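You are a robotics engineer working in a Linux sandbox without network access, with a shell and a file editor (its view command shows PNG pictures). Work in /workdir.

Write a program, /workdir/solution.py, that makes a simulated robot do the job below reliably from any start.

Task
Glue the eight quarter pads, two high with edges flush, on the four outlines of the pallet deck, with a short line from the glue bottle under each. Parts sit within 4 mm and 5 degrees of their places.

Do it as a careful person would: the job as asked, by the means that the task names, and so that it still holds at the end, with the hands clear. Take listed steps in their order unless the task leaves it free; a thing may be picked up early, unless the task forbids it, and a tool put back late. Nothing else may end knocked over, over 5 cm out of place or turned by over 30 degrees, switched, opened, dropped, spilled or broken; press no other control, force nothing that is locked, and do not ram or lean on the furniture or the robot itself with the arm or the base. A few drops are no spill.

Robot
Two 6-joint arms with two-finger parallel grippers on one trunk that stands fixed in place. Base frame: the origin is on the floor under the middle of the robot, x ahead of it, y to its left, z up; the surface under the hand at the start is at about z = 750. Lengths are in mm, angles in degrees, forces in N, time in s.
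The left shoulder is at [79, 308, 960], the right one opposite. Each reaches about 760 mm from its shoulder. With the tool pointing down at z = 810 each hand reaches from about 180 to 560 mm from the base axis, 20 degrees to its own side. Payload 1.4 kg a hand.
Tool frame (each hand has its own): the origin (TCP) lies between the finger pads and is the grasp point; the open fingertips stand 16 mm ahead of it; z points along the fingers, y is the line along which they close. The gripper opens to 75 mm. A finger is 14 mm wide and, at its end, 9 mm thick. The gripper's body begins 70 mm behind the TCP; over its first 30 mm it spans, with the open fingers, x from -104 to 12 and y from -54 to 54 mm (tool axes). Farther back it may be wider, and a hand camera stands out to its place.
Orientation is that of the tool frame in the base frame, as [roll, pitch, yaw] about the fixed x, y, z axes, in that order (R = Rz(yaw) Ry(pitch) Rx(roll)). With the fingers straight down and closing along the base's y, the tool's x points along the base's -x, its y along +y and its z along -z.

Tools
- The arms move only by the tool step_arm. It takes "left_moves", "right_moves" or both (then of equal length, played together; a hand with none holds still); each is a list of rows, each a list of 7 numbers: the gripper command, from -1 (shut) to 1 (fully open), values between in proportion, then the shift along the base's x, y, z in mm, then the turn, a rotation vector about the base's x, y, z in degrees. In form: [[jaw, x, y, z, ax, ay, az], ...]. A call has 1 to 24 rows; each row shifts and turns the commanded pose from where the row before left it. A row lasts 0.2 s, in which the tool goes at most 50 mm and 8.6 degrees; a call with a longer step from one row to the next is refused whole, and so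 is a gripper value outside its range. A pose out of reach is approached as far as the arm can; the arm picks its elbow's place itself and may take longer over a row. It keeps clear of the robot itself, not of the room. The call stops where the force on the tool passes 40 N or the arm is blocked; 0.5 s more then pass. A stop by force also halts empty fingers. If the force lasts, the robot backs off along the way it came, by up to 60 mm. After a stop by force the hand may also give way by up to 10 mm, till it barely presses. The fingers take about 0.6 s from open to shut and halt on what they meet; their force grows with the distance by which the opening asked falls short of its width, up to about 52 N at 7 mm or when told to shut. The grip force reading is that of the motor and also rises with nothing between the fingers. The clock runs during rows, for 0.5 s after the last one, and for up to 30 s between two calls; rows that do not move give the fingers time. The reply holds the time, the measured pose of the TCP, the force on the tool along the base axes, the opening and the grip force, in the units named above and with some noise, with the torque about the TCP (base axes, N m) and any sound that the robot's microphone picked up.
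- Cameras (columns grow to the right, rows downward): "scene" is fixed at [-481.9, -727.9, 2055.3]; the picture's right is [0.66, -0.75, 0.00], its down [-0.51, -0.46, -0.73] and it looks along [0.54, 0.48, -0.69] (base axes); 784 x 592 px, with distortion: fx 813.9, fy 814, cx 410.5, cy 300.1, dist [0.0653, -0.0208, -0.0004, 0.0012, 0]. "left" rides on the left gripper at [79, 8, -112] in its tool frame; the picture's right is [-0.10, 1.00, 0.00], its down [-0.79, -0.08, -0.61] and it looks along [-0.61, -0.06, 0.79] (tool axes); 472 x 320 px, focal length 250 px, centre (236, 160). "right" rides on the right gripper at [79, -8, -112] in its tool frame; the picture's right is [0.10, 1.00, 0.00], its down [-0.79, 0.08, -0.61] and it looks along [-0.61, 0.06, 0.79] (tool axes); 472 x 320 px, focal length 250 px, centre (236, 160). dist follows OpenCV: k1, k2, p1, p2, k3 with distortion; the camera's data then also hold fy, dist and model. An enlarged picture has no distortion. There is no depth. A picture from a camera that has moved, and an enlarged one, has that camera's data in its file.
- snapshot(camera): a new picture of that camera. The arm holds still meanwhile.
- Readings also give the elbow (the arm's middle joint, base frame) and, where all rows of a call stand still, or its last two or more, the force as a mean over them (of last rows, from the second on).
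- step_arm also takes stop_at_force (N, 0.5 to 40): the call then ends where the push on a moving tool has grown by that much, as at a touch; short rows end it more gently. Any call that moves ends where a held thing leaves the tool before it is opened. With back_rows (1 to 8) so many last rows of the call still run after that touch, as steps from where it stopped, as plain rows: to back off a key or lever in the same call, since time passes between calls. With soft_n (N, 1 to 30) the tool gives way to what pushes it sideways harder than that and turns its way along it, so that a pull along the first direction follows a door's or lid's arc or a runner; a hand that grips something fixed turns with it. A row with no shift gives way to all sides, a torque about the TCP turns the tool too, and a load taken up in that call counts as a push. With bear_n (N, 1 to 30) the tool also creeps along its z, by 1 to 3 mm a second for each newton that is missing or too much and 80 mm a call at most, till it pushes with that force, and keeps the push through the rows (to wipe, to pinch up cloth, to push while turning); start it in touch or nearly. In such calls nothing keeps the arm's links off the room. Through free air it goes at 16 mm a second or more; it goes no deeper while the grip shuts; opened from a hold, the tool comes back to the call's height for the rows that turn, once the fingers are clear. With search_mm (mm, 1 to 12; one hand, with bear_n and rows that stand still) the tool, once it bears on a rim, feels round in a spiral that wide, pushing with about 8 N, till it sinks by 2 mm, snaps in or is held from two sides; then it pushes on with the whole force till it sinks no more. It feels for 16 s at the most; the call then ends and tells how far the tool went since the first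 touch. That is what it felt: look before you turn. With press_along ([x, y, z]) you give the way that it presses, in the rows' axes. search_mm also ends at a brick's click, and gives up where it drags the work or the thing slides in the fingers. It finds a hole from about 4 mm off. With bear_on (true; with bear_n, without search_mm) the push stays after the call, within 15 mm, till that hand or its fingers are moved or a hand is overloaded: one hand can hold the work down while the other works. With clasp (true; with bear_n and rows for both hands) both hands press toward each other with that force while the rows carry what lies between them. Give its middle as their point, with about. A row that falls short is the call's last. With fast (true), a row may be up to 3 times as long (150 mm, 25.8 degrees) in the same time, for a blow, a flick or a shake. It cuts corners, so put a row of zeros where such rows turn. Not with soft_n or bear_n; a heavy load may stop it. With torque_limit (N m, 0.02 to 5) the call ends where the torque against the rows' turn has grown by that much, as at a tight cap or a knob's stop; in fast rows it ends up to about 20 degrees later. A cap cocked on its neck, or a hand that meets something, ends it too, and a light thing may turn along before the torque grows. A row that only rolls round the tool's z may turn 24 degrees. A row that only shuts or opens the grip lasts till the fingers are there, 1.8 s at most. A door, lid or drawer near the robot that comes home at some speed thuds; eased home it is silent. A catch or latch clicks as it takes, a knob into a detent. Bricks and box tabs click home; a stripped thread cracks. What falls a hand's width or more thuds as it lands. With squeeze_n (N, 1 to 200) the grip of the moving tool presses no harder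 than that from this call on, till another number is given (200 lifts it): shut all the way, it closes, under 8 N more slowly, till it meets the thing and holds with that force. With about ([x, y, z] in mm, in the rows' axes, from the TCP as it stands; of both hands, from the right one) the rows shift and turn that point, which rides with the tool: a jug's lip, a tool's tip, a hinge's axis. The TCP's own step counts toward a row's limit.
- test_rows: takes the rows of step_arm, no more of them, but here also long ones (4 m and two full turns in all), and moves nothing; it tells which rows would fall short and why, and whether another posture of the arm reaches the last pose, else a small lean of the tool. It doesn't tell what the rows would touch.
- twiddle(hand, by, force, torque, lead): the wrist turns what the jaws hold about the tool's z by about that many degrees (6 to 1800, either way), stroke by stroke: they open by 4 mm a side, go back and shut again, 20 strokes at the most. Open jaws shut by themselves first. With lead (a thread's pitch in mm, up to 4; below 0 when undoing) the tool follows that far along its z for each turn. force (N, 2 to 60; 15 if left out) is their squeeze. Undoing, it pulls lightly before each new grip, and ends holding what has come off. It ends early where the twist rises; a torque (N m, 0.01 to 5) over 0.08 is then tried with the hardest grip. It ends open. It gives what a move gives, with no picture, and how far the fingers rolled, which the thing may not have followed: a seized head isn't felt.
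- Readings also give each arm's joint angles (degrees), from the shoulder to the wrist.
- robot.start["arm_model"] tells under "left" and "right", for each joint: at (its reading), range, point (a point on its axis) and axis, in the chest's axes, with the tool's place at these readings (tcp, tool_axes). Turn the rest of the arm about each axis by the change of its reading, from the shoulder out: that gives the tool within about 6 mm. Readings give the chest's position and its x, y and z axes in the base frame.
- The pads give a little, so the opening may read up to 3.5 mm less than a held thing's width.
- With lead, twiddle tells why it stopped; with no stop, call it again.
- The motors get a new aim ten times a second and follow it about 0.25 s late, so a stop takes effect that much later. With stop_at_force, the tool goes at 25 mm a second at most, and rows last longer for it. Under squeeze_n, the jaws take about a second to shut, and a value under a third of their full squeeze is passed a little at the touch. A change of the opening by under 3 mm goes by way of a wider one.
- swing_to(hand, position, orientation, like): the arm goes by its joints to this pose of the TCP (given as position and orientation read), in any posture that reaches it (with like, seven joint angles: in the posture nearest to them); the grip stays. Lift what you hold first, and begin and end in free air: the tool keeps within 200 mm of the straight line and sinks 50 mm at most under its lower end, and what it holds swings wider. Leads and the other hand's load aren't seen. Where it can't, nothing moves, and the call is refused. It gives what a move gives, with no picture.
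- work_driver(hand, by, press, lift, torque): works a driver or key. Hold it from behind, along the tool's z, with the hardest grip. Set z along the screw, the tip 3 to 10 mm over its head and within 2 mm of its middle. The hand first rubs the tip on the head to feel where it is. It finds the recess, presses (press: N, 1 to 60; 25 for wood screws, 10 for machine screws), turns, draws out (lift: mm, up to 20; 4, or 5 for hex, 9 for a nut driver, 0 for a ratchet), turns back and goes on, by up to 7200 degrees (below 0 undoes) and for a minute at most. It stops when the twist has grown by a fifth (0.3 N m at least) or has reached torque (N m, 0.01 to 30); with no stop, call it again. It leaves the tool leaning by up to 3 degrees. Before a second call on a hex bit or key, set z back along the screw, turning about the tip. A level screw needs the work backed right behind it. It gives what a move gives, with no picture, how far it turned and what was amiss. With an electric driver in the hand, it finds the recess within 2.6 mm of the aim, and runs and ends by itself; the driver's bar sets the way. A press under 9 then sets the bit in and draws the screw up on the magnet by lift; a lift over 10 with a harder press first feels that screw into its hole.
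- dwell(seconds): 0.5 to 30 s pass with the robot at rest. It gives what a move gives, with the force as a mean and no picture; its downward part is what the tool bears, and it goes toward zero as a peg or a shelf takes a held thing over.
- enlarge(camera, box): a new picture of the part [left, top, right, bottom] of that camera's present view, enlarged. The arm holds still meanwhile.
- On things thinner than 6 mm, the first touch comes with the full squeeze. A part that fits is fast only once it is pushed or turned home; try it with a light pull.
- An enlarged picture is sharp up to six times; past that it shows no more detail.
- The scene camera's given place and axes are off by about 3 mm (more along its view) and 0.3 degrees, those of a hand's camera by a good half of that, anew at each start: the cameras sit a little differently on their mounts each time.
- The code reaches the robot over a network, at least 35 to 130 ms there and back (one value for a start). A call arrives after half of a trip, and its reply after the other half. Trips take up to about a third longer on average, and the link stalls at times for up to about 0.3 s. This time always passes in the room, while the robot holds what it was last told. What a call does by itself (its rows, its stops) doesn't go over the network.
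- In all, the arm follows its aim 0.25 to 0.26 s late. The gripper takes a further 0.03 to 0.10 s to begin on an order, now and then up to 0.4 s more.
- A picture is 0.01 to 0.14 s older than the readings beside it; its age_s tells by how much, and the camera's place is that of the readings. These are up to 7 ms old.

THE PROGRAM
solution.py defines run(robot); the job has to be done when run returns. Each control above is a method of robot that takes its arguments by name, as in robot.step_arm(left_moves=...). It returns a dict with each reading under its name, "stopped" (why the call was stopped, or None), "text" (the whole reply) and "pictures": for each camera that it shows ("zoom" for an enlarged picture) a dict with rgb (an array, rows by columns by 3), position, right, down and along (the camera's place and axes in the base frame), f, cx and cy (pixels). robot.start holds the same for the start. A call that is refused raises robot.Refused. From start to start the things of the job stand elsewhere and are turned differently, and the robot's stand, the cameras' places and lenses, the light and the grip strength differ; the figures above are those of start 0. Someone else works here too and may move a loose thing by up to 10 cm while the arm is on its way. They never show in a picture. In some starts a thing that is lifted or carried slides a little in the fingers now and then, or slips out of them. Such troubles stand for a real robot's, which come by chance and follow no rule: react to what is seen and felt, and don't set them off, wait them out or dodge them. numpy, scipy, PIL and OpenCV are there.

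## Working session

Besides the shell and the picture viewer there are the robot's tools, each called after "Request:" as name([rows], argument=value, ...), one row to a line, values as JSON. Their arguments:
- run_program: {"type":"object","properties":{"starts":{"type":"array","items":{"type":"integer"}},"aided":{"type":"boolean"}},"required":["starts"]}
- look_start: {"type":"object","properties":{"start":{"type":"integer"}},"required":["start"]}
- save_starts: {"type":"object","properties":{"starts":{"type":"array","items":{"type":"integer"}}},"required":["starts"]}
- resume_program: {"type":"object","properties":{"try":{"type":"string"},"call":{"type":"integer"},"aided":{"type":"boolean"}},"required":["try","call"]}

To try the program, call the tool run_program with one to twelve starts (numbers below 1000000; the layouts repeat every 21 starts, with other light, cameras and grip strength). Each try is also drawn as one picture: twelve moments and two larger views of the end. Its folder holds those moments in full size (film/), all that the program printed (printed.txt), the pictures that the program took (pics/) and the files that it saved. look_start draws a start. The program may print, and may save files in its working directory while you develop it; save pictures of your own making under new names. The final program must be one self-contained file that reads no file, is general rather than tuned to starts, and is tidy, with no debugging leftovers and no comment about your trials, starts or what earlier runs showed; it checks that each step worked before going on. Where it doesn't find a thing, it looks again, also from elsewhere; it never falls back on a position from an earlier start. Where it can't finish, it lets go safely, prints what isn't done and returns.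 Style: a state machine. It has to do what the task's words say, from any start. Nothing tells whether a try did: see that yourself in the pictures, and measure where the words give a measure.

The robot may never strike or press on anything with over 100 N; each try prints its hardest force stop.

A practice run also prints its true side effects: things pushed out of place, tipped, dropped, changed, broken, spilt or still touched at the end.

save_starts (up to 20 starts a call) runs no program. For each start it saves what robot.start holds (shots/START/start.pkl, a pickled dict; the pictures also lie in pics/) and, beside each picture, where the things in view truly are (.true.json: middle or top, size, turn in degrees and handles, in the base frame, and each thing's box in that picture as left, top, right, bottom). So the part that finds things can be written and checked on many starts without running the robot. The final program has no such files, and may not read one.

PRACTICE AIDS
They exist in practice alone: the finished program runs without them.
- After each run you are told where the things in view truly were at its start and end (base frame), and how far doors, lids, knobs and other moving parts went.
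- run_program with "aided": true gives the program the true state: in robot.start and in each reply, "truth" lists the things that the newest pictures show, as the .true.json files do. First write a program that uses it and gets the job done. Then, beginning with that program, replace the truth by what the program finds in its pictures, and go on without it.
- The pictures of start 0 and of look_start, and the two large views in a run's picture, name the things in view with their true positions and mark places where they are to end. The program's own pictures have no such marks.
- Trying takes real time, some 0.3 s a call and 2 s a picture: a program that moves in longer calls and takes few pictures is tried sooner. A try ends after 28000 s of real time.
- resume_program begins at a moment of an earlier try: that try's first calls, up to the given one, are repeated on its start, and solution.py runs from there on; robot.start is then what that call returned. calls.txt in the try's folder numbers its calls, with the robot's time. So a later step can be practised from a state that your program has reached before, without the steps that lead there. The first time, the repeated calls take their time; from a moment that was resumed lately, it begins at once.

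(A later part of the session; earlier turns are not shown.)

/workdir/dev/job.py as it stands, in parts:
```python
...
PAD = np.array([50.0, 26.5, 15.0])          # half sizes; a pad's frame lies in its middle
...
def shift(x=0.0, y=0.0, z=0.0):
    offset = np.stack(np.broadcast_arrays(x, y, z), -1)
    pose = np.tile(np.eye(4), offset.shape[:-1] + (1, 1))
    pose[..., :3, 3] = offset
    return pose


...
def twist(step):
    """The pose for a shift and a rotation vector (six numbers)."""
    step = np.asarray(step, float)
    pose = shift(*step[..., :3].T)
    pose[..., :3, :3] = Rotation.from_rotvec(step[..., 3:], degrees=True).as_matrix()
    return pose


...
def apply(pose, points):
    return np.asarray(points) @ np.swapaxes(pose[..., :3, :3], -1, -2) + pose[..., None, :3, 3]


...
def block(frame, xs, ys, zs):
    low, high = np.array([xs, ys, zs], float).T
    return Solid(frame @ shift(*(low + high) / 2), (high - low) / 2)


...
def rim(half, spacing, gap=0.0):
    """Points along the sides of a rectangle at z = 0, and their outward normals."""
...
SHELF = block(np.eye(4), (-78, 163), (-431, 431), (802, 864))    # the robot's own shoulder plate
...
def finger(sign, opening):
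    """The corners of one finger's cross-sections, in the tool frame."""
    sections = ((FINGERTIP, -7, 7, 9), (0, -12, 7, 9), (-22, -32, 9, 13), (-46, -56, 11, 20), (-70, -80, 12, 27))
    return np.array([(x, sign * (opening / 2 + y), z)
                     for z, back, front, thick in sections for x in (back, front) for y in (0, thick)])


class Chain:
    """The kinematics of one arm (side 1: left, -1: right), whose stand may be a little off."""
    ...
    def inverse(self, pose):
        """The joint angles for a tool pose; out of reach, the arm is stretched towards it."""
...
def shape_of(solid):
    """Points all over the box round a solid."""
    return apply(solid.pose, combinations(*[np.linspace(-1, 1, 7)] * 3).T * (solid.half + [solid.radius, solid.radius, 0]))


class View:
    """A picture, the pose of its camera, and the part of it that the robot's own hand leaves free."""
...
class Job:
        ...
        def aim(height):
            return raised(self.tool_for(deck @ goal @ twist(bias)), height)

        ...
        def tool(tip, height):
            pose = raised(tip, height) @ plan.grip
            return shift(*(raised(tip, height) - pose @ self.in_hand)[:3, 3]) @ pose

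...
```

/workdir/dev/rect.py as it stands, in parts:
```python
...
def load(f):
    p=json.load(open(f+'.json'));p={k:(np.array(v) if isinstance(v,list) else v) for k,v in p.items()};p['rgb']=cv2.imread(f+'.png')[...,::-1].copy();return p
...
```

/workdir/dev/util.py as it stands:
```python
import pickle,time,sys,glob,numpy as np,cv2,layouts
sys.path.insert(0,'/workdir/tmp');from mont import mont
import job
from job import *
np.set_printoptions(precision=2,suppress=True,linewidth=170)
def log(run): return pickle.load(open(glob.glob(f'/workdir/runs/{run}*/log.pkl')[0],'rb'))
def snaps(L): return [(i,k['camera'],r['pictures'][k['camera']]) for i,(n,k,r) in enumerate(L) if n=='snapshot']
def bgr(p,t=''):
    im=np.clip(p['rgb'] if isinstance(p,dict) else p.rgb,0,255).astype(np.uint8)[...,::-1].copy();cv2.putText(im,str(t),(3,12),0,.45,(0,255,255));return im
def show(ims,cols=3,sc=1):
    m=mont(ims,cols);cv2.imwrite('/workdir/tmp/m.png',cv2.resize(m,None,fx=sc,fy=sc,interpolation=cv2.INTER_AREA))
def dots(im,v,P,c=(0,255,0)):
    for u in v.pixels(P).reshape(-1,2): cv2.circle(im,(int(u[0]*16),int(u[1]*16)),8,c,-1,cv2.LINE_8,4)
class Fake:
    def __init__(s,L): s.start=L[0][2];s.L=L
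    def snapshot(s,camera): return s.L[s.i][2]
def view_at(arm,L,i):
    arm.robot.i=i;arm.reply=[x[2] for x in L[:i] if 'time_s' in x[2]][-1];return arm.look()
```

```bash
cd /workdir; cut -c1-150 runs/015_start1/trace.txt | head -230
```

```text
   0.0 #0 == find_deck left
  13.3 #6 == calibrate right
  71.2 #33 deck [410.41 114.42 773.    -0.    -0.   -90.53] 14
  71.2 #33 == survey left
 100.8 #50 pads [(414, -185, 4), (615, 263, 3), (527, -133, 4), (629, -102, 3), (376, 371, 2), (299, 406, 2), (495, 411, 3), (301, -170, 2)] bottle [5
 100.8 #50 == take_bottle right
 112.8 #58   hand [ 0.38 -0.38 -2.24 -0.02 -0.14  0.2 ] 40.7
 112.8 #58 == draw_lines right
 115.4 #60   hand [ 0.4  -0.42 -2.23 -0.03 -0.05  0.21] 40.7
 127.3 #67   hand [ 0.4  -0.38 -2.2  -0.02 -0.02  0.2 ] 40.7
 139.6 #74   hand [ 0.4  -0.38 -2.18 -0.02  0.    0.2 ] 40.7
 149.4 #79   hand [ 0.43 -0.41 -2.26 -0.03  0.04  0.21] 40.7
 157.1 #82 == return_bottle right
 159.5 #84   hand [ 0.41 -0.4  -2.19 -0.02  0.07  0.21] 40.7
 174.0 #96 == inspect_glue right
 176.1 #98   sight [ 0.5  -0.13  0.17  0.07 -0.02 -0.02] 225 242 err 
 176.1 #98   glue 59 511
 176.1 #98   glue 56 482
 179.1 #100   sight [ 0.4  -0.14  0.97 -0.06  0.2  -0.02] 196 216 err 
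 179.1 #100   glue 21 128
 182.1 #102   sight [ 1.71  0.63 -0.11  0.01 -0.05  0.04] 174 174 err 
 182.1 #102   glue 57 423
 182.1 #102 == pick right [ 527. -133.] grip [ -0.   0.  -6.   0. -20.   0.] -> 1 14
 197.9 #114   hand [-1.3  -0.58 -1.39 -0.26 -0.25  0.63] 52.0
 197.9 #114 == lay right
 199.8 #116   hand [ 0.19 -0.56  0.39 -0.27  2.23  0.59] 52.0
 199.8 #116   sight [ 0.38  0.69  0.12 -0.05  0.17  0.01] 73 79 err [-0.47  0.13 43.5  -0.35  2.5  -0.16]
 206.2 #122   hand [ 0.85 -0.58  0.62 -0.27  3.23  0.5 ] 52.0
 206.2 #122   sight [ 0.21 -0.57  0.45  0.02  0.1   0.07] 86 101 err [-1.2  -1.04  0.72 -0.14  0.98  0.1 ]
 211.4 #128   hand [ 0.99 -0.59  0.83 -0.25  3.51  0.47] 52.0
 211.4 #128   sight [-0.1   0.2  -0.2  -0.01  0.    0.04] 90 105 err [-0.62 -1.46  5.62 -0.4   0.35 -0.13]
 216.6 #134   hand [ 1.1  -0.61  0.99 -0.23  3.72  0.45] 52.0
 216.6 #134   sight [-0.21 -0.33 -0.47  0.01 -0.02  0.01] 86 103 err [-1.05 -1.09  8.63 -0.08  0.21  0.12]
 221.8 #140   hand [ 1.18 -0.66  0.8  -0.21  3.75  0.43] 52.0
 221.8 #140   sight [ 1.02  0.42 -0.19  0.   -0.02 -0.14] 77 94 err [-1.49  0.58  4.11  0.1   0.18  0.27]
 223.4 #142   hand [ 1.   -0.66  0.96 -0.17  3.96  0.47] 52.0
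 223.4 #142   sight [-0.02  0.01 -0.83 -0.04 -0.07  0.06] 88 103 err [-2.22  1.52 -1.29  0.37  0.9  -0.21]
 229.6 #149   hand [ 1.23 -0.67  1.14 -0.15  4.33  0.48] 52.0
 229.6 #149   sight [-0.66  0.02  1.34  0.    0.06 -0.01] 86 105 err [ 0.33 -2.85  6.28 -0.48  0.33  0.06]
 230.8 #151   hand [ 1.32 -0.68  1.16 -0.13  4.46  0.48] 52.0
 230.8 #151   sight [ 0.08 -0.02 -0.07  0.02  0.   -0.01] 85 104 err [ 0.66 -1.68  5.6  -0.16  0.31  0.09]
 235.9 #157   hand [ 1.47 -0.67  1.41 -0.11  4.79  0.49] 52.0
 235.9 #157   sight [-0.39 -0.38  0.09 -0.02 -0.02  0.02] 82 103 err [ 1.88 -2.66  6.57 -0.16  0.23  0.02]
 241.2 #163   hand [ 1.52 -0.68  1.35 -0.1   4.81  0.49] 52.0
 241.2 #163   sight [ 0.45  0.48 -0.1  -0.04  0.02 -0.06] 82 101 err [ 0.91 -1.95  6.85  0.03  0.16  0.1 ]
 243.0 #165   hand [ 1.03 -0.66  1.24 -0.07  4.62  0.53] 52.0
 243.0 #165   sight [ 0.49  0.09 -1.14  0.01 -0.08  0.03] 84 101 err [-0.9   1.57 -1.47  0.75  0.83  0.  ]
 249.2 #172   hand [ 1.48 -0.71  1.11 -0.07  5.15  0.5 ] 52.0
 249.2 #172   sight [-0.31  0.17  1.3  -0.02  0.1   0.02] 86 105 err [ 0.38 -2.43  3.77  0.06  0.51  0.03]
 254.6 #178   hand [ 1.89 -0.69  1.51 -0.06  5.86  0.47] 52.0
 254.6 #178   sight [-0.69 -0.54 -0.05  0.03 -0.05 -0.03] 81 105 err [ 0.56 -3.02  4.96 -0.05  0.74  0.11]
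 258.8 #183   hand [ 2.2  -0.66  1.73 -0.03  6.34  0.42] 52.0
 258.8 #183   sight [ 0.82  0.17 -0.43  0.01  0.04 -0.04] 78 103 err [ 1.79 -1.9   5.84 -0.07  0.45  0.02]
 260.4 #185   hand [ 2.03 -0.62  1.84  0.01  6.36  0.37] 52.0
 260.4 #185   sight [ 0.41  0.55 -0.83 -0.02 -0.07  0.06] 71 95 err [ 0.48  0.32 -1.29  0.36  0.83  0.01]
 271.9 #190   sight [-0.88 -0.07  1.14 -0.    0.05 -0.07] 128 142 err 
 271.9 #190 laid [-0.48 -0.32 15.    0.    0.    0.01]
 271.9 #190 == pick right [ 301. -170.] grip [-0.  0. -6.  0.  0.  0.] -> 3 3
 286.1 #200   hand [ 1.98 -0.53 -0.06  0.42  0.62  0.21] 52.1
 286.1 #200 == lay right
 290.2 #202   hand [ 1.99 -0.47  0.02  0.42  0.66  0.25] 52.1
 290.2 #202   sight [ 2.14 -0.43  0.06 -0.09 -0.16  0.15] 78 95 err [ 1.33 -2.51 47.58 -0.25 -0.33 -0.69]
 296.2 #208   hand [ 2.   -0.46 -0.01  0.4   0.61  0.26] 52.1
 296.2 #208   sight [-2.03  1.25 -0.81  0.26 -0.18  0.13] 46 50 err [-3.4   0.47  5.45  0.14 -0.25 -0.39]
 301.4 #214   hand [ 2.27 -0.38 -0.52  0.4   1.02  0.32] 52.1
 301.4 #214   sight [ 0.25 -0.67 -0.08  0.26 -0.1  -0.22] 43 51 err [-1.26 -0.66  4.65  0.32  0.44  0.17]
 306.7 #220   hand [ 2.12 -0.42 -0.21  0.38  0.77  0.31] 52.1
 306.7 #220   sight [ 0.34 -0.4   0.45 -0.02  0.   -0.18] 48 51 err [-1.1  -0.24  4.47 -0.11 -0.12  0.26]
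 311.9 #226   hand [ 1.99 -0.46  0.02  0.35  0.6   0.28] 52.1
 311.9 #226   sight [ 0.28  0.39  0.35 -0.02 -0.01  0.26] 30 47 err [-2.38  0.61  3.21  0.08  0.21 -0.24]
 313.4 #228   hand [ 2.24 -0.4  -0.46  0.35  0.96  0.32] 52.1
 313.4 #228   sight [ 0.68 -1.28 -0.22 -0.03 -0.   -0.25] 26 43 err [-0.93 -0.79 -0.5   0.14  0.36  0.16]
 325.0 #233   sight [-1.07  1.73 -0.11 -0.14  0.08  0.24] 107 110 err 
 325.0 #233 laid [ 0.93  0.79 15.    0.    0.    0.16]
 325.0 #233 == pick left [495. 411.] grip [-0.  0. -6.  0.  0.  0.] -> 0 3
 345.8 #245   hand [ 0.34 -1.45 -1.91 -0.79  0.15 -0.04] 52.1
 345.8 #245 == lay left
 348.0 #247   hand [ 0.12 -1.47 -1.85 -0.8  -0.43  0.  ] 52.1
 348.0 #247   sight [-0.46 -0.06  0.39 -0.1   0.03 -0.03] 99 113 err [ 3.99  1.55 44.87  0.48 -0.58 -0.36]
 354.1 #253   hand [ 0.29 -1.52 -2.01 -0.81 -0.09  0.02] 52.1
 354.1 #253   sight [ 0.89  0.85 -0.12  0.19 -0.05 -0.01] 72 72 err [0.14 1.77 8.29 0.17 0.53 0.1 ]
 359.4 #259   hand [ 0.31 -1.53 -2.03 -0.81 -0.06  0.03] 52.1
 359.4 #259   sight [-0.32 -0.26  0.27  0.03 -0.04  0.07] 71 71 err [ 1.55  1.37  5.84 -0.07  0.27 -0.11]
 364.6 #265   hand [ 0.29 -1.55 -2.03 -0.81 -0.1   0.06] 52.1
 364.6 #265   sight [-0.66 -0.28 -0.45 -0.05  0.01 -0.01] 71 71 err [ 0.83  2.24  6.78 -0.07  0.07 -0.05]
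 370.1 #271   hand [ 0.28 -1.56 -2.03 -0.82 -0.12  0.08] 52.1
 370.1 #271   sight [ 0.72 -0.2   0.53 -0.03 -0.02 -0.04] 71 71 err [ 1.05  2.37  7.95  0.09  0.17 -0.09]
 371.9 #273   hand [ 0.28 -1.56 -2.03 -0.82 -0.13  0.09] 52.1
 371.9 #273   sight [-0.11  0.   -0.86 -0.01 -0.04 -0.02] 71 71 err [ 2.48 -1.32  0.11 -0.67 -0.05  0.03]
 378.1 #280   hand [ 0.3  -1.57 -2.   -0.81 -0.08  0.1 ] 52.1
 378.1 #280   sight [-0.16 -0.34 -0.08  0.02 -0.    0.1 ] 59 59 err [-1.42  2.17  5.34 -0.12  0.25 -0.09]
 383.4 #286   hand [ 0.3  -1.57 -2.03 -0.81 -0.08  0.1 ] 52.1
 383.4 #286   sight [-0.   -0.01  0.2  -0.03  0.01  0.09] 57 57 err [-0.4   3.3   6.88  0.36  0.08 -0.37]
 387.6 #291   hand [ 0.29 -1.57 -1.99 -0.8  -0.07  0.1 ] 52.1
 387.6 #291   sight [ 0.61  0.63  0.52  0.04 -0.07 -0.05] 59 59 err [-1.07  1.34  5.92 -0.2   0.17 -0.11]
 389.1 #293   hand [ 0.28 -1.58 -2.04 -0.8  -0.11  0.11] 52.1
 389.1 #293   sight [-0.24 -0.7  -0.52 -0.02  0.03 -0.05] 64 64 err [ 1.33  0.01 -0.15 -0.38  0.07 -0.25]
 400.7 #298   sight [-0.34 -0.76 -1.41 -0.46 -0.02  0.24] 93 100 err 
 400.7 #298 laid [ 1.33  0.01 15.    0.    0.   -0.25]
 400.7 #298 == take_bottle right
 419.1 #307   hand [-1.52 -0.39 -2.78  0.2  -0.85  0.15] 40.7
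 419.1 #307 == draw_lines right
 421.8 #309   hand [-1.51 -0.4  -2.81  0.2  -0.88  0.15] 40.7
 431.0 #313 == return_bottle right
 433.6 #315   hand [-1.51 -0.41 -2.84  0.2  -0.95  0.15] 40.7
 449.4 #328 == inspect_glue right
 452.0 #330   sight [-0.7   0.71 -0.48  0.47  0.3  -0.04] 133 143 err 
 452.0 #330   glue 61 603
 452.0 #330 == pick left [374. 371.] grip [-0.  0. -6.  0.  0.  0.] -> 2 18
 466.5 #338   hand [ 0.28 -1.82 -0.01  0.01 -0.06  0.43] 51.9
 466.5 #338 == lay left
 473.2 #341   hand [ 0.11 -1.81 -0.23  0.02 -0.6   0.37] 51.9
 473.2 #341   sight [ 0.7   1.01 -0.95  0.4   0.13  0.05] 79 90 err [-1.03 -0.62 46.53 -0.61 -0.74  0.39]
 479.4 #347   hand [ 0.09 -1.77 -0.    0.02 -0.51  0.34] 51.9
 479.4 #347   sight [-0.24 -0.93  0.33 -0.01 -0.09  0.18] 48 50 err [ 1.13  2.87  6.14  0.03  0.37 -0.27]
 482.5 #351   hand [ 0.16 -1.76 -0.14  0.02 -0.42  0.3 ] 51.9
 482.5 #351   sight [ 0.48 -0.16  0.46  0.01 -0.06 -0.05] 47 49 err [ 0.78  1.43  5.95 -0.05  0.12  0.34]
 483.7 #353   hand [ 0.08 -1.73 -0.01  0.03 -0.51  0.28] 51.9
 483.7 #353   sight [ 0.03 -0.16  0.01 -0.05 -0.03  0.  ] 48 50 err [0.97 1.78 6.48 0.03 0.03 0.04]
 484.8 #355   hand [ 0.1  -1.72 -0.02  0.02 -0.51  0.27] 51.9
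 484.8 #355   sight [-0.19  0.08 -0.38 -0.08  0.    0.03] 46 49 err [ 1.5   1.61  5.95  0.12  0.03 -0.04]
 486.4 #357   hand [ 0.55 -1.82 -0.87  0.    0.09  0.2 ] 51.9
 486.4 #357   sight [-0.27 -0.51 -0.08 -0.06  0.03  0.22] 31 33 err [-0.31 -1.02  0.72 -0.43  0.79 -0.19]
 498.0 #362   sight [-2.15  0.62  0.64  0.11 -0.08 -1.05] 70 81 err 
 498.0 #362 laid [-0.31 -1.02 15.    0.    0.   -0.19]
 498.0 #362 == pick left [615. 263.] grip [ -0.   0. -12.  15.  -0.  -0.] -> [463. 364.] 47
 513.1 #371 !! trouble the fingers shut to 56 mm, not on the pad
 513.1 #371 == recover left
 517.9 #374 == pick right [ 629. -104.] grip [ -0.   0. -12. -15.  10.   1.] -> [ 308. -135.] 80
 534.2 #383 !! trouble the fingers don't get down beside the pad
 534.2 #383 == recover right
 538.7 #386 == pick left [616. 263.] grip [ -0.   0. -12.  15.  -0.  -0.] -> [463. 364.] 87
 557.6 #396 !! trouble the fingers shut to 57 mm, not on the pad
 557.6 #396 == recover left
 563.1 #399 == pick right [ 633. -101.] grip [ -0.   0. -12. -15.  10.   1.] -> [ 308. -135.] 121
 580.4 #408 !! trouble the fingers don't get down beside the pad
 580.4 #408 == recover right
 585.9 #411 == pick left [619. 262.] grip [ -0.   0. -12.  15.  -0.  -0.] -> [463. 364.] 128
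 585.9 #411 !! trouble no free way for the right arm
 585.9 #411 == recover left
 589.8 #414 !! trouble the right arm stopped short: stopped in row 4 (right hand): the force on the tool passed its limit at 40 N (the readings are fr
 589.8 #414 == recover left
 594.9 #417 == pick left [619. 262.] grip [ -0.   0. -12.  15.  -0.  -0.] -> [463. 364.] 128
 594.9 #417 !! trouble no free way for the right arm
 594.9 #417 == recover left
 600.4 #420 == pick left [619. 262.] grip [ -0.   0. -12.  15.  -0.  -0.] -> [463. 364.] 128
 600.4 #420 !! trouble no free way for the right arm
 600.4 #420 == recover left
 605.8 #423 == pick left [619. 262.] grip [ -0.   0. -12.  15.  -0.  -0.] -> [463. 364.] 128
 609.5 #424 !! trouble the right arm stopped short: out of reach
 609.5 #424 == recover left
 613.6 #427 == pick left [619. 262.] grip [ -0.   0. -12.  15.  -0.  -0.] -> [463. 364.] 128
 626.9 #434 !! trouble the fingers shut to 56 mm, not on the pad
 626.9 #434 == recover left
 631.4 #437 == pick right [637. -99.] grip [ -0.   0. -12. -15.  10.   1.] -> [ 308. -135.] 162
 659.0 #451 !! trouble the fingers shut to 29 mm, not on the pad
 659.0 #451 == recover right
 663.6 #454 == take_bottle right
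 682.0 #464   hand [-29.44  -1.26  -4.59  -4.27  -3.39  -0.72] 40.1
 682.0 #464 == draw_lines right
 684.7 #466   hand [-29.48  -1.2   -4.5   -4.25  -3.3   -0.74] 40.1
 701.0 #475   hand [-29.43  -1.14  -4.61  -4.24  -3.42  -0.76] 40.1
 715.2 #482 == return_bottle right
 717.6 #484   hand [-29.45  -1.1   -4.49  -4.22  -3.13  -0.78] 40.1
 736.9 #497 == inspect_glue right
 739.2 #499   sight [-0.27  1.17 -0.73  0.59 -0.04 -0.35] 206 226 err 
 750.4 #503   sight [-4.07  0.38  1.28 -0.48 -0.32 -0.14] 141 166 err 
 753.4 #505   sight [ 0.25 -0.35  0.96 -0.26 -0.11 -0.21] 176 202 err 
 753.4 #505   glue 59 475
 755.3 #507   sight [0.51 1.26 0.49 0.34 0.46 0.49] 165 208 err 
 755.3 #507   glue 66 625
 755.3 #507 == pick left [299. 406.] grip [-0.  0. -6.  0.  0.  0.] -> 2 1
 769.0 #516   hand [-1.86 -1.96  0.57  1.24 -0.75  0.53] 52.4
 769.0 #516 == lay left
 775.7 #519   hand [-1.76 -1.9   0.41  1.22 -0.62  0.54] 52.4
 775.7 #519   sight [ 1.18  0.2   0.52 -0.19 -0.02  0.25] 82 100 err [-4.71 -4.39 43.01 -0.16 -0.04 -0.18]
 780.7 #524   hand [ 1.3  -1.89 -5.15  1.16  2.93  0.59] 52.4
 780.7 #524   sight [-0.58 -0.52 -0.35 -0.13  0.01 -0.1 ] 51 67 err [-1.82  0.95 12.13  0.12  3.51 -0.03]
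 785.8 #530   hand [ 1.94 -1.87 -6.24  1.13  3.67  0.7 ] 52.4
 785.8 #530   sight [ 0.1   0.02  0.05 -0.02 -0.02 -0.11] 48 67 err [-0.46 -0.08  8.77  0.14  1.06 -0.16]
 787.6 #532   hand [ 2.26 -1.86 -6.58  1.11  5.88  0.75] 52.5
 787.6 #532   sight [-0.24  0.07 -0.29 -0.11 -0.02  0.21] 48 62 err [-0.57  0.34  6.31  0.14  3.14 -0.42]
 794.0 #539   hand [ 3.96 -1.88 -9.32  1.09  7.79  0.78] 52.5
 794.0 #539   sight [-2.06 -2.4   1.86 -0.28  0.2  -0.  ] 65 86 err [ 2.04  5.46 10.    1.08  1.57  0.05]
 799.1 #545   hand [ 2.58 -1.98 -9.4   1.09  6.7   0.73] 52.5
 799.1 #545   sight [-0.35 -1.23  0.03 -0.21  0.01 -0.07] 61 79 err [ 3.69  5.22  9.2   1.33 -1.32  0.06]
 804.4 #551   hand [ 1.81 -2.02 -9.56  1.1   5.34  0.67] 52.5
 804.4 #551   sight [-0.96 -0.34  0.25 -0.2   0.07  0.14] 61 73 err [ 4.46  4.49  8.41  1.32 -1.82 -0.22]
 809.7 #557   hand [-2.37 -2.24 -5.87  1.12 -1.43  0.51] 52.5
 809.7 #557   sight [ 0.16 -0.36  0.18 -0.05  0.08  0.04] 58 67 err [ 7.27  1.47  3.44  0.24 -7.2  -0.06]
 812.1 #559   hand [-1.56 -2.3  -8.96  1.11 -5.29  0.38] 52.5
 812.1 #559   sight [ 0.16  1.3  -1.04  0.11 -0.03 -0.05] 57 61 err [ 6.18  0.52  5.98  0.13 -5.46  0.42]
 818.7 #566   hand [-2.15 -2.26 -6.24  1.13 -8.87  0.43] 52.5
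 818.7 #566   sight [-0.73  1.2   0.46  0.19 -0.02  0.18] 42 46 err [-0.68 -1.88  2.96 -0.48 -4.42 -0.78]
 824.3 #572   hand [ -2.78  -2.11  -4.31   1.15 -12.08   0.56] 52.4
 824.3 #572   sight [-2.48  0.05  0.62  0.1   0.02 -0.31] 37 49 err [-1.05 -0.63  3.9   0.05 -2.51 -0.18]
 829.4 #578   hand [ -2.63  -2.07  -4.64   1.14 -11.74   0.62] 52.4
 829.4 #578   sight [-1.38 -3.04  5.    0.39 -0.27 -0.48] 38 47 err [-2.13  2.44  0.54 -0.53  0.84  0.23]
 834.6 #584   hand [ -2.76  -2.04  -4.4    1.13 -11.99   0.66] 52.4
 834.6 #584   sight [-0.73 -0.74  0.37 -0.22 -0.11 -0.25] 46 50 err [-3.12  0.11  5.19  0.09 -0.06  0.06]
 836.2 #586   hand [ -2.75  -2.03  -4.41   1.11 -11.98   0.7 ] 52.4
 836.2 #586   sight [-0.22 -0.54  0.94  0.1  -0.06  0.46] 39 42 err [-2.52 -1.79 -2.75 -0.66 -0.39 -0.43]
 842.5 #593   hand [ -2.79  -2.04  -4.33   1.1  -12.01   0.71] 52.4
 842.5 #593   sight [-1.78 -0.26 -0.54 -0.3   0.02 -1.26] 37 52 err [0.13 0.12 6.72 0.27 0.22 1.25]
 844.7 #596   hand [ -2.75  -2.04  -4.4    1.09 -11.97   0.73] 52.4
 844.7 #596   sight [ 1.5  -0.04  1.34  0.08 -0.12  0.91] 40 52 err [-2.65  0.54  4.8   0.06  0.22 -0.81]
 848.8 #601   hand [ -2.76  -2.04  -4.36   1.08 -11.95   0.74] 52.4
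 848.8 #601   sight [-0.45  0.44 -0.11 -0.21 -0.05  0.06] 41 52 err [-1.76 -0.5   5.9   0.04  0.05 -0.02]
 850.4 #603   hand [ -2.77  -2.05  -4.38   1.07 -12.04   0.75] 52.4
 850.4 #603   sight [ 1.08 -0.52  0.06  0.02 -0.02  0.11] 39 43 err [-1.83 -0.76 -3.   -0.15 -0.11 -0.22]
 862.0 #608   sight [ 0.16  2.56 -2.59 -0.44  0.04  0.07] 51 78 err 
 862.0 #608 laid [-1.83 -0.76 45.    0.    0.   -0.22]
 862.0 #608 == pick right [ 412. -184.] grip [ -0.   0.  -6.   0. -10.   0.] -> 3 6
 893.0 #623 !! trouble the fingers shut to 30 mm, not on the pad
 893.0 #623 == recover right
 897.8 #626 == pick right [ 415. -185.] grip [ -0.   0.  -6.   0. -10.   0.] -> 3 46
 899.5 #628 == survey right
 918.1 #639 pads [(623, 262, 8), (629, -101, 7)] bottle [592.01  24.52]
 918.1 #639 == survey right
 938.7 #650 pads [(623, 262, 12), (629, -101, 7)] bottle [592.01  24.52]
 938.7 #650 == survey right
 964.8 #662 pads [(623, 263, 14), (629, -101, 7)] bottle [592.01  24.52]
```

View /workdir/runs/015_start1/film.png

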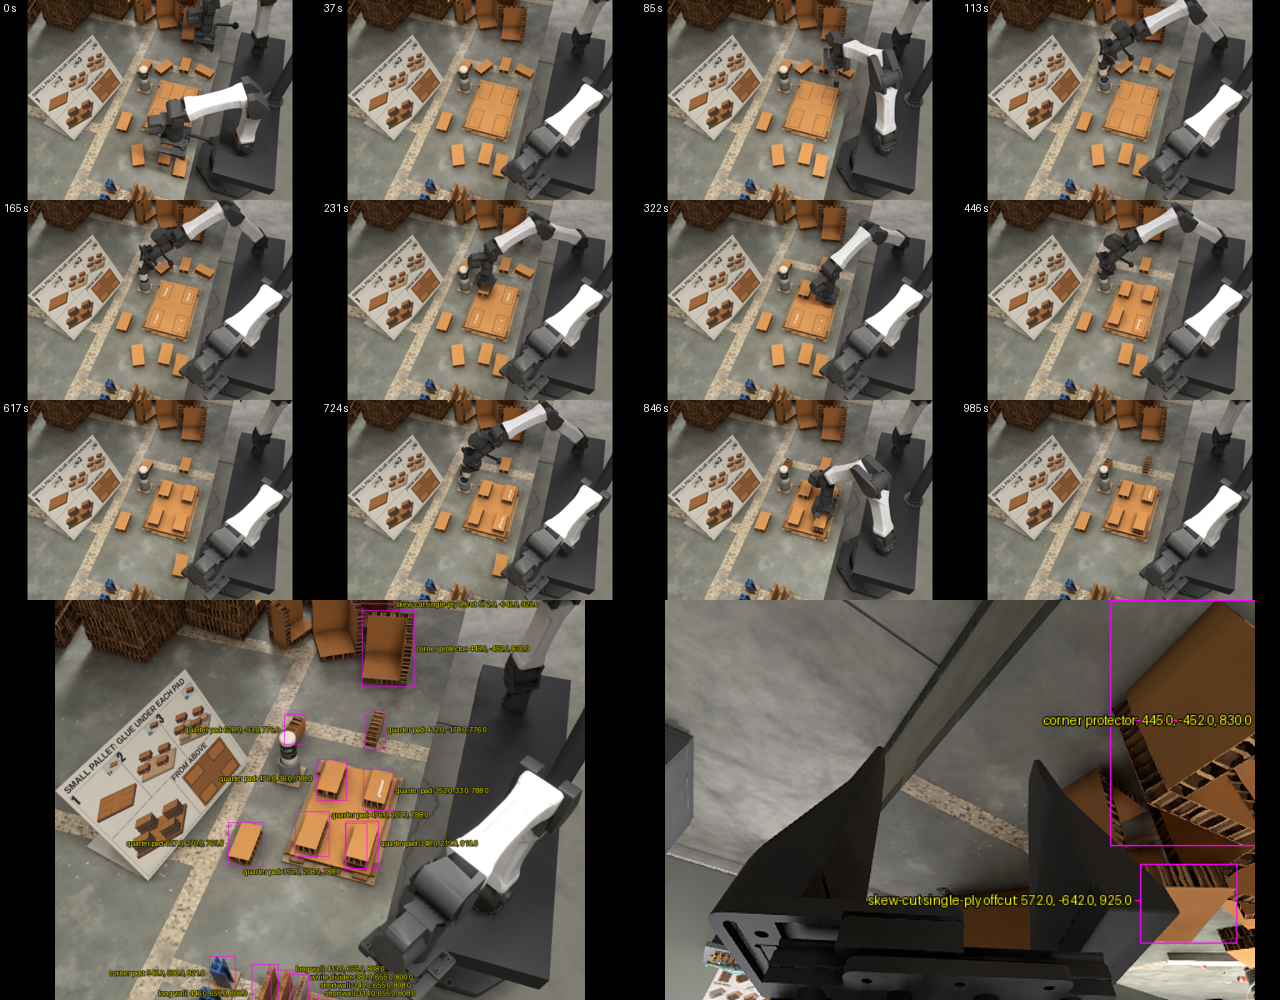

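```bash
cd /workdir/dev; cat >> util.py <<'E'
def rpose(r,h):
    p=shift(*r[f'{h}_position']);p[:3,:3]=Rotation.from_euler('xyz',r[f'{h}_orientation'],degrees=True).as_matrix();return p
def joints(L,h):
    "per step_arm call of hand h: index, aims per row (joint), reading after"
    c=Chain(1 if h=='left' else -1);aim=rpose(L[0][2],h);out=[]
    for i,(n,k,r) in enumerate(L):
        if n=='step_arm' and f'{h}_moves' in k and 'text' in r:
            A=[]
            for row in k[f'{h}_moves']:
                t=twist([0,0,0,*row[4:]])@aim;t[:3,3]=aim[:3,3]+row[1:4];aim=t;A.append(aim)
            out.append((i,c.inverse(np.array(A)),c.inverse(rpose(r,h)),r))
            if r['stopped'] or 'out of reach' in r['text']: aim=rpose(r,h)
    return out
def views(run): return pickle.load(open(glob.glob(f'/workdir/runs/{run}*/views.pkl')[0],'rb'))
def view_of(L,VS,i):
    d=VS[i];body=shape_of(block(np.eye(4),(-104,12),(-54,54),(-100,-70)))
    v=View(L[i][2]['pictures'][d['hand']],d['camera'],[apply(d['tool'],p) for p in (finger(-1,d['opening']),finger(1,d['opening']),body)]+[shape_of(SHELF)]);v.tool=d['tool'];v.d=d;return v
E
python - <<'E'
from util import *
L=log('015')
for h,a,b in (('right',114,142),('left',246,273)):
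    pa=pq=None
    for i,A,q,r in joints(L,h):
        if a<i<=b: print(i,len(A),'daim',A[-1]-pa,'dq',q-pq,'aim-q',A[-1]-q)
        pa,pq=A[-1],q
for i,(n,k,r) in enumerate(L):
    if 'text' in r and (r.get('stopped') or 'reach' in r['text']): print(i,r['text'][:420]);print(Chain(-1).inverse(rpose(r,'right')))
E
```

```text
115 6 daim [ 19.45  10.3  -19.1   12.47  -2.25 -10.3 ] dq [ 19.24   7.85 -18.63  12.05  -1.58  -9.04] aim-q [ 0.2   0.43  0.03  0.34 -0.29 -0.52]
117 6 daim [ -1.2    0.26   9.91 -11.57  -2.33  -0.37] dq [-0.79  0.6   8.16 -9.84 -1.92 -0.65] aim-q [-0.2   0.09  1.78 -1.4  -0.7  -0.24]
118 2 daim [-0.15 -2.28  0.23 -0.13 -0.34  1.28] dq [-0.11 -0.07  0.23 -0.52 -0.51  0.74] aim-q [-0.24 -2.13  1.78 -1.   -0.54  0.29]
119 2 daim [-0.06 -0.21 -0.    1.69  1.04 -1.1 ] dq [-0.21 -0.49  0.52  0.94  0.38 -0.33] aim-q [-0.1  -1.85  1.27 -0.25  0.12 -0.48]
120 2 daim [ 0.66  2.28 -1.63 -1.4  -0.98 -0.15] dq [ 0.27  0.26 -1.81 -0.35 -0.53 -0.28] aim-q [ 0.29  0.17  1.45 -1.31 -0.32 -0.35]
121 4 daim [ 0.06  0.02  1.27 -0.19  0.81  0.94] dq [ 0.1   0.32  1.81 -0.99  0.23  0.14] aim-q [ 0.25 -0.13  0.91 -0.51  0.26  0.45]
123 2 daim [-0.85 -3.07  1.32 -1.01 -1.56  0.06] dq [-0.4  -1.63  1.41 -0.86 -0.7   0.11] aim-q [-0.21 -1.57  0.82 -0.66 -0.61  0.4 ]
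124 2 daim [-0.07  1.94 -0.51  0.79 -0.19 -0.92] dq [-0.16  0.08  0.13  0.05 -0.5  -0.33] aim-q [-0.11  0.28  0.18  0.07 -0.29 -0.19]
125 2 daim [ 0.65  0.28 -0.27  0.18  0.89  0.9 ] dq [ 0.3   0.3  -0.42  0.47  0.24  0.32] aim-q [ 0.24  0.26  0.34 -0.22  0.35  0.38]
126 2 daim [-0.01  0.04  0.64 -0.8   0.09 -0.02] dq [-0.02  0.22 -0.1   0.04 -0.   -0.08] aim-q [ 0.26  0.08  1.07 -1.06  0.45  0.43]
127 2 daim [ 0.01 -2.01  0.17 -0.28  0.1   0.04] dq [ 0.05 -0.14 -0.17 -0.26  0.36  0.06] aim-q [ 0.23 -1.79  1.41 -1.08  0.19  0.41]
129 2 daim [-0.68 -0.21  0.49 -0.3  -1.13 -0.81] dq [-0.3  -0.33  0.72 -0.68 -0.56 -0.25] aim-q [-0.16 -1.67  1.18 -0.7  -0.37 -0.15]
130 2 daim [-0.02  1.99 -1.04  0.96 -0.02  0.77] dq [ 0.02  0.06 -0.4   0.38 -0.04  0.26] aim-q [-0.19  0.26  0.54 -0.11 -0.36  0.35]
131 2 daim [-0.04  0.12  0.92  0.04  0.01 -0.71] dq [-0.17  0.2   0.13  0.05 -0.19 -0.11] aim-q [-0.06  0.18  1.33 -0.12 -0.16 -0.25]
132 2 daim [ 0.63 -2.04  0.09  0.01  0.69 -0.07] dq [ 0.22 -0.15  0.53  0.03  0.06 -0.22] aim-q [ 0.35 -1.71  0.9  -0.14  0.47 -0.1 ]
133 2 daim [ 0.09 -0.02 -0.84 -0.01  0.19  0.72] dq [ 0.08 -0.13 -0.83  0.62  0.16  0.01] aim-q [ 0.37 -1.6   0.89 -0.77  0.5   0.61]
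135 2 daim [ 0.02 -0.06  0.88 -1.05 -0.89  0.22] dq [ 0.06  0.12 -0.19 -0.36 -0.17  0.12] aim-q [ 0.33 -1.78  1.96 -1.45 -0.22  0.71]
136 2 daim [-0.02 -0.12  0.4  -0.4  -0.01  0.12] dq [-0.   -0.03  0.09 -0.05 -0.   -0.  ] aim-q [ 0.31 -1.86  2.27 -1.8  -0.23  0.84]
137 2 daim [-0.02 -0.1   0.33 -0.4  -0.01  0.12] dq [-0.05 -0.41  1.79 -1.5  -0.03  0.36] aim-q [ 0.34 -1.55  0.81 -0.7  -0.21  0.6 ]
138 2 daim [ 0.02  2.15 -0.93  1.11  0.01 -1.06] dq [ 0.06  0.04 -0.74  0.52  0.02 -0.06] aim-q [ 0.3   0.57  0.62 -0.11 -0.22 -0.39]
139 2 daim [-0.63  0.3  -0.15  0.33 -0.   -0.21] dq [-0.36  0.44  0.03  0.54 -0.05 -0.59] aim-q [ 0.03  0.43  0.44 -0.32 -0.18 -0.01]
141 4 daim [ 0.    1.5   2.1  -1.72  1.15  1.17] dq [ 0.12  0.79 -0.07 -0.2   0.49  0.55] aim-q [-0.09  1.13  2.61 -1.84  0.48  0.61]
248 6 daim [-0.58  5.2   2.96 -6.02  1.17  0.18] dq [-0.31  3.    3.38 -5.92  0.49 -0.01] aim-q [-0.23  1.14  0.   -0.36  0.52  0.94]
249 2 daim [-0.1   0.4  -0.67  0.43  0.1   0.16] dq [-0.09  0.57 -0.08  0.13  0.01  0.3 ] aim-q [-0.24  0.97 -0.6  -0.06  0.6   0.8 ]
250 2 daim [-0.03  0.09 -0.36  0.08  0.08 -1.02] dq [-0.02  0.2  -0.42  0.04  0.07 -0.52] aim-q [-0.24  0.86 -0.53 -0.02  0.62  0.29]
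251 2 daim [-0.01 -2.03 -0.02  0.05  0.03  0.94] dq [-0.1  -0.07 -0.13  0.03  0.15  0.4 ] aim-q [-0.15 -1.1  -0.43 -0.    0.5   0.83]
252 2 daim [ 0.6  -0.01  0.67  0.02 -0.88  0.01] dq [ 0.35 -0.3   0.17 -0.11 -0.13  0.05] aim-q [ 0.11 -0.8   0.08  0.14 -0.24  0.79]
254 2 daim [-0.02  1.94  0.03 -0.85 -0.38 -0.72] dq [ 0.    0.19 -0.01 -0.23 -0.19 -0.1 ] aim-q [ 0.08  0.95  0.12 -0.48 -0.43  0.17]
255 2 daim [-0.02  0.05  0.03 -0.08 -0.17 -0.05] dq [-0.01  0.4  -0.01  0.08 -0.14 -0.02] aim-q [ 0.07  0.6   0.16 -0.65 -0.46  0.14]
256 2 daim [-0.01 -1.79  0.03 -0.15 -0.05 -0.03] dq [-0.03 -0.09  0.01 -0.07 -0.16 -0.03] aim-q [ 0.09 -1.1   0.18 -0.72 -0.35  0.13]
257 2 daim [ 0.01 -0.19  0.03 -0.09  1.08 -0.01] dq [-0.01 -0.22  0.03 -0.42  0.39  0.01] aim-q [ 0.11 -1.07  0.18 -0.39  0.34  0.12]
258 2 daim [ 0.02 -0.01  0.    0.98 -1.01 -0.02] dq [ 0.11  0.01 -0.05  0.49 -0.24 -0.01] aim-q [ 0.02 -1.09  0.24  0.09 -0.42  0.1 ]
260 2 daim [-0.58 -0.15  0.21 -0.82 -0.11  0.02] dq [-0.33  0.02 -0.08 -0.1  -0.16 -0.03] aim-q [-0.23 -1.26  0.53 -0.63 -0.37  0.15]
261 2 daim [-0.05 -0.15  0.24 -0.14  0.91  0.8 ] dq [-0.01 -0.3   0.29 -0.16  0.15  0.19] aim-q [-0.27 -1.11  0.48 -0.61  0.39  0.76]
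262 2 daim [-0.04  1.89  0.01 -0.01  0.01 -0.77] dq [-0.19  0.08  0.35 -0.33 -0.03 -0.29] aim-q [-0.12  0.7   0.14 -0.3   0.42  0.29]
263 2 daim [ 0.55  0.03 -0.97  0.88  0.03  0.74] dq [ 0.14  0.04 -0.35  0.4  -0.03  0.04] aim-q [ 0.29  0.68 -0.48  0.17  0.48  0.98]
264 2 daim [ 0.2  -0.01 -0.03  0.06  0.05  0.17] dq [ 0.14  0.14 -0.36  0.34  0.07  0.03] aim-q [ 0.36  0.53 -0.15 -0.11  0.46  1.12]
266 2 daim [ 0.03 -1.8   0.82 -0.74  0.02  0.1 ] dq [ 0.14 -0.21  0.17 -0.32  0.21  0.35] aim-q [ 0.26 -1.06  0.51 -0.52  0.28  0.87]
267 2 daim [-0.74  1.69  0.24 -0.13 -0.96 -0.94] dq [-0.31  0.04  0.52 -0.29 -0.18 -0.32] aim-q [-0.17  0.6   0.23 -0.36 -0.5   0.25]
268 2 daim [-0.02  0.03 -0.71  0.61 -0.1  -0.  ] dq [-0.09  0.09 -0.12  0.26 -0.28 -0.  ] aim-q [-0.09  0.54 -0.36 -0.01 -0.31  0.26]
269 2 daim [ 0.69 -1.66 -0.12  0.03  0.9   0.  ] dq [ 0.32 -0.07 -0.63  0.35  0.21 -0.07] aim-q [ 0.28 -1.05  0.15 -0.33  0.38  0.33]
270 2 daim [ 0.01  0.02  0.65 -0.54  0.05  0.77] dq [ 0.08 -0.07  0.12 -0.12  0.12  0.08] aim-q [ 0.21 -0.96  0.68 -0.75  0.3   1.02]
272 5 daim [ 0.04  3.14  1.16 -1.6  -1.55  0.14] dq [ 0.16  0.76  0.76 -0.89 -0.62  0.33] aim-q [ 0.1   1.42  1.08 -1.46 -0.62  0.84]
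414 time_s: 589.8
left_position: [187.6, 530.4, 1034.4]
left_orientation: [-180.0, 15.8, -121.0]
left_force: [0.3, 0.7, -0.2]
left_moment: [-0.01, -0.03, 0.0]
left_gripper_width: 67.8
left_grip_force: 0.0
left_joint angles: [-61.1, -5.6, 0.0, 96.9, 73.0, 89.4, -2.0]
left_elbow: [57.5, 296.7, 1224.0]
right_position: [612.2, -105.3, 793.6]
right_orientation: [175.8, -10.7, 79.3]
right_force: [7.2, 2.7, 0.2]
right_moment: [
[ 13.28  77.93  24.37  69.44  81.99 114.95]
424 time_s: 609.5
left_position: [187.6, 530.3, 1034.4]
left_orientation: [-180.0, 15.8, -121.0]
left_force: [0.4, 0.1, -0.5]
left_moment: [0.02, -0.01, 0.0]
left_gripper_width: 67.8
left_grip_force: 0.1
left_joint angles: [-61.1, -5.7, 0.0, 96.9, 73.0, 89.4, -2.0]
left_elbow: [57.5, 296.7, 1224.0]
right_position: [573.3, -372.8, 1125.0]
right_orientation: [143.8, 5.1, 92.5]
right_force: [2.2, -0.3, -1.6]
right_moment: [
[-14.66  42.98  18.63  82.32  83.93  73.15]
```

```bash
cd /workdir/dev; python - <<'E'
from util import *
L=log('015');VS=views('015')
for i in (414,424): print(L[i][2]['text'][-620:]);print()
pa=pq=None
for i,A,q,r in joints(L,'right'):
    if 374<i<=452: print(i,len(A),'aim',A[-1].round(1),'aim-q',(A[-1]-q).round(1),np.array(r['right_position']).round(),np.array(r['right_force']).round(),r['right_gripper_width'])
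ims=[]
for i in (114,116,122,140,185,190,516,519,524,539,572,608):
    if i not in VS: print('no',i);continue
    v=view_of(L,VS,i);im=bgr(v,i)
    if v.d['in_hand'] is not None: dots(im,v,apply(v.tool@v.d['in_hand']@shift(z=15),rim(PAD,10)[0]))
    ims.append(im)
show(ims,3,1)
E
```

```text
3.6]
right_orientation: [175.8, -10.7, 79.3]
right_force: [7.2, 2.7, 0.2]
right_moment: [-0.03, 0.05, -0.03]
right_gripper_width: 67.4
right_grip_force: 0.0
right_joint angles: [13.3, 77.9, 0.0, 24.4, 69.4, 82.0, 114.9]
right_elbow: [331.1, -236.6, 1014.9]
right joints allow a turn about the tool's z of: [0.0, 0.0]
chest position: [-0.1, 0.1, 960.0]
chest axes: [[1.0, 0.0, 0.0001], [0.0, 1.0, 0.0], [-0.0001, 0.0, 1.0]]
stops so far: 1, the hardest at 40 N
stopped in row 4 (right hand): the force on the tool passed its limit at 40 N (the readings are from after the stop); the commanded pose is now the measured one

72.8, 1125.0]
right_orientation: [143.8, 5.1, 92.5]
right_force: [2.2, -0.3, -1.6]
right_moment: [-0.07, -0.52, 0.0]
right_gripper_width: 67.7
right_grip_force: 0.0
right_joint angles: [-14.7, 43.9, 0.0, 16.9, 83.3, 83.9, 73.1]
right_elbow: [256.2, -350.9, 1149.6]
right hand out of reach, approached as far as the arm can: row 13 (row 13: joint 4 at its end (1 is at the shoulder); short by 22.0 mm and 2.0 degrees)
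right joints allow a turn about the tool's z of: [40.0, 0.0]
chest position: [-0.0, 0.1, 960.0]
chest axes: [[1.0, -0.0001, 0.0], [0.0001, 1.0, 0.0], [0.0, 0.0, 1.0]]
stops so far: 1, the hardest at 40 N

376 20 aim [ 14.2  65.8  41.7  52.   83.2 115.2] aim-q [ 0.4 -1.   1.  -0.4 -0.   0.5] [640. -97. 834.] [ 1. -1.  1.] 67.6
378 2 aim [ 14.4  68.3  40.9  50.1  83.5 115.5] aim-q [ 0.4 -0.5  1.6 -0.5  0.2  0.8] [647. -94. 824.] [-12.  -3.   0.] 67.6
379 2 aim [ 14.4  67.2  41.4  51.4  83.5 115.7] aim-q [ 0.3 -1.6  1.5 -0.4  0.   0.2] [641. -94. 819.] [ 8.  2. -1.] 67.6
380 2 aim [ 13.4  66.8  41.8  50.2  83.3 114.7] aim-q [-0.3 -2.1  1.7 -0.8 -0.2 -0.5] [644. -98. 817.] [10.  3. -1.] 67.6
381 2 aim [ 14.2  66.4  42.1  49.9  83.2 114.5] aim-q [ 0.2 -2.1  1.3 -0.3 -0.2 -0.5] [644. -94. 819.] [ 5.  0. -2.] 67.6
382 2 aim [ 13.4  66.4  41.3  51.   83.1 114.4] aim-q [-0.2 -1.8  1.9 -0.4 -0.3 -0.4] [647. -97. 830.] [-2.  0. -1.] 67.6
383 6 aim [ 14.2  70.   45.2  44.9  83.  115.4] aim-q [ 0.5  1.2  3.4 -2.8  0.9  0.3] [648. -93. 816.] [ 3. -1.  8.] 67.6
385 2 aim [ 14.2  70.   45.2  44.9  83.  115.4] aim-q [ 0.5  1.2  3.5 -2.7  1.   0.4] [648. -93. 816.] [ 3. -1.  6.] 67.6
386 9 aim [ 13.2  68.8  29.4  61.2  82.1 114.4] aim-q [-0.2 -1.7  3.6 -1.2  0.2 -0.2] [650. -95. 871.] [-10.  -2.  -1.] 67.6
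387 24 aim [-59.    0.6  73.3  84.8  88.2   6. ] aim-q [-0.8 -1.6  2.3 -0.3  0.1 -0.9] [ 225. -546. 1112.] [ 2. -3.  4.] 67.6
388 3 aim [-60.6  -7.   98.9  69.6  88.3   3.6] aim-q [-0.4 -1.   1.1 -0.7  0.2 -0.6] [ 202. -531. 1033.] [ 2. -3.  4.] 67.6
401 20 aim [ 14.4  66.3  37.8  54.6  83.5 115.3] aim-q [ 0.2 -4.9  5.4 -3.5 -0.1  0.4] [640. -93. 828.] [12.  3. -1.] 67.6
403 2 aim [ 13.5  68.9  36.7  52.7  83.3 115.7] aim-q [-0.2 -2.   3.1 -1.1 -0.1  0.4] [654. -95. 832.] [-2.  0. -0.] 67.6
404 2 aim [ 14.3  68.7  36.7  53.4  83.3 115.8] aim-q [ 0.3 -2.   3.  -1.2 -0.2  0.3] [651. -92. 832.] [5. 2. 0.] 67.6
405 2 aim [ 14.4  68.7  36.7  52.7  83.2 114.7] aim-q [ 0.3 -2.   5.  -2.2 -0.2 -0.3] [656. -90. 843.] [2. 0. 1.] 67.6
406 5 aim [ 14.4  68.7  36.7  52.3  83.2 115.7] aim-q [ 0.3 -1.8  0.6 -0.1 -0.   0.5] [649. -92. 823.] [ 8.  1. -1.] 67.6
407 2 aim [ 14.4  70.4  36.6  53.   83.6 115.8] aim-q [ 0.3 -0.2  0.8 -0.1  0.3  0.3] [648. -92. 823.] [-8. -2.  1.] 67.6
408 5 aim [ 14.4  72.1  40.5  47.   83.7 114.9] aim-q [ 0.6  0.9  3.7 -3.4  1.5 -0.3] [652. -91. 816.] [9. 1. 7.] 67.6
410 2 aim [ 14.4  72.1  40.5  47.   83.7 114.9] aim-q [ 0.6  0.8  3.9 -3.6  1.5 -0.3] [652. -91. 816.] [ 4. -1.  8.] 67.6
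411 13 aim [ 13.4  76.1  24.9  68.5  82.8 114.8] aim-q [-0.1 -1.   0.8  0.3  0.3 -0.1] [ 620. -103.  804.] [-3.  0.  1.] 67.6
413 2 aim [ 13.4  76.1  24.9  68.5  82.8 114.8] aim-q [-0.  -0.9  0.6  0.3  0.3 -0.1] [ 620. -104.  804.] [ 0.  0. -0.] 67.6
414 12 aim [ 13.3  73.8  24.5  80.   82.9 114.7] aim-q [-0.  -4.1  0.1 10.5  0.9 -0.2] [ 612. -105.  794.] [7. 3. 0.] 67.4
416 2 aim [ 13.3  77.9  24.4  69.4  82.  114.9] aim-q [0.  0.6 0.7 0.4 0.  0.1] [ 618. -104.  804.] [8. 2. 1.] 67.4
417 12 aim [ 13.1  73.9  24.5  80.6  82.3 114.6] aim-q [ 0.  -2.1  0.1  4.8  0.3 -0.2] [ 593. -112.  807.] [-15.  -3.  -5.] 67.4
419 2 aim [ 13.1  73.9  24.5  80.6  82.3 114.6] aim-q [ 0.  -2.1  0.1  4.7  0.3 -0.2] [ 593. -112.  807.] [-15.  -3.  -5.] 67.7
420 11 aim [ 13.1  72.8  24.1  85.6  82.4 114.6] aim-q [-0.   0.6 -0.6  8.4  0.1 -0.2] [ 595. -112.  840.] [-7. -2. -3.] 67.7
422 2 aim [ 13.1  72.8  24.1  85.6  82.4 114.6] aim-q [-0.   0.5 -0.4  8.3  0.1 -0.2] [ 595. -112.  840.] [-5. -0. -2.] 67.7
423 12 aim [ 13.   69.7  23.7  86.   82.4 114.5] aim-q [ 0.  -1.7  0.   9.5 -0.3 -0.1] [ 604. -112.  854.] [-21.  -4.  -8.] 67.7
424 24 aim [-60.1   8.7  49.6  86.3  88.1   4.2] aim-q [-45.5 -34.3  30.9   4.    4.2 -69. ] [ 573. -373. 1125.] [ 2. -0. -2.] 67.7
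426 2 aim [-14.7  43.   18.6  82.3  83.9  73.2] aim-q [ 0.1 -0.1 -0.1 -0.1  0.   0.1] [ 573. -374. 1123.] [ 3. -0. -0.] 67.7
427 7 aim [-14.8  43.1  25.4  86.4  83.7  73. ] aim-q [ 0.   2.2 -7.2  1.2 -0.2  0.2] [ 543. -366. 1063.] [ 5. -1.  1.] 67.7
428 11 aim [-60.4  -6.5  98.5  69.   88.1   4. ] aim-q [ 0.5  1.9 -4.  -0.1 -4.5 -0. ] [ 181. -527. 1021.] [ 1. -1.  1.] 67.7
439 20 aim [ 14.6  70.   30.4  58.1  83.3 115.7] aim-q [ 0.1  2.4 -6.3 -0.6  3.2  0.6] [626. -84. 843.] [ 1. -0.  0.] 67.7
441 4 aim [ 14.3  65.6  45.6  47.6  83.1 116.5] aim-q [-0.1  0.3 -4.1 -1.5  3.8  0.5] [613. -86. 805.] [-6. -2. -1.] 67.7
442 7 aim [ 13.9  66.   45.   47.2  83.5 115.8] aim-q [-0.3  0.8 -3.5 -1.6  4.  -0.2] [620. -86. 814.] [-7. -1.  1.] 67.7
443 5 aim [ 13.7  66.4  44.6  46.8  83.9 115.7] aim-q [-0.2  1.2 -3.9 -2.   4.1 -0. ] [621. -90. 812.] [-8. -1. -0.] 67.7
444 5 aim [ 13.7  66.8  44.2  46.8  84.3 116.5] aim-q [-0.1  1.3 -3.5 -1.7  4.3  0.6] [627. -92. 815.] [0. 0. 0.] 67.7
445 4 aim [ 14.3  67.2  43.8  46.8  84.7 116.5] aim-q [ 0.1  1.2 -2.8 -1.9  4.   0.5] [628. -88. 815.] [6. 1. 1.] 67.7
446 5 aim [ 13.8  69.6  48.1  41.6  85.1 115.8] aim-q [-0.1  2.3 -1.2 -0.5  4.  -0.3] [638. -90. 796.] [4. 1. 2.] 67.8
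447 4 aim [ 13.8  70.   46.3  44.4  85.2 115.6] aim-q [-0.1  2.1 -1.7  0.8  4.4 -0.2] [637. -90. 796.] [1. 0. 2.] 67.8
448 4 aim [ 14.3  70.4  46.3  42.   85.2 116.5] aim-q [ 0.3  2.2 -2.  -0.1  4.4  0.5] [640. -88. 794.] [-4. -2.  3.] 67.8
449 4 aim [ 14.4  70.4  46.2  44.1  85.2 115.7] aim-q [ 0.2  1.8 -2.1  0.1  3.9 -0.3] [631. -89. 786.] [ 2. -1.  4.] 67.7
450 4 aim [ 13.9  68.3  46.2  42.4  85.2 115.6] aim-q [-0.1 -0.  -2.5 -1.6  4.6  0. ] [631. -90. 787.] [ 4.  2. -0.] 67.6
451 2 aim [ 13.9  68.3  46.2  42.4  85.2 115.6] aim-q [-0.1  0.2 -3.  -1.6  3.8 -0.1] [630. -92. 786.] [-0. -1. -0.] 29.2
```

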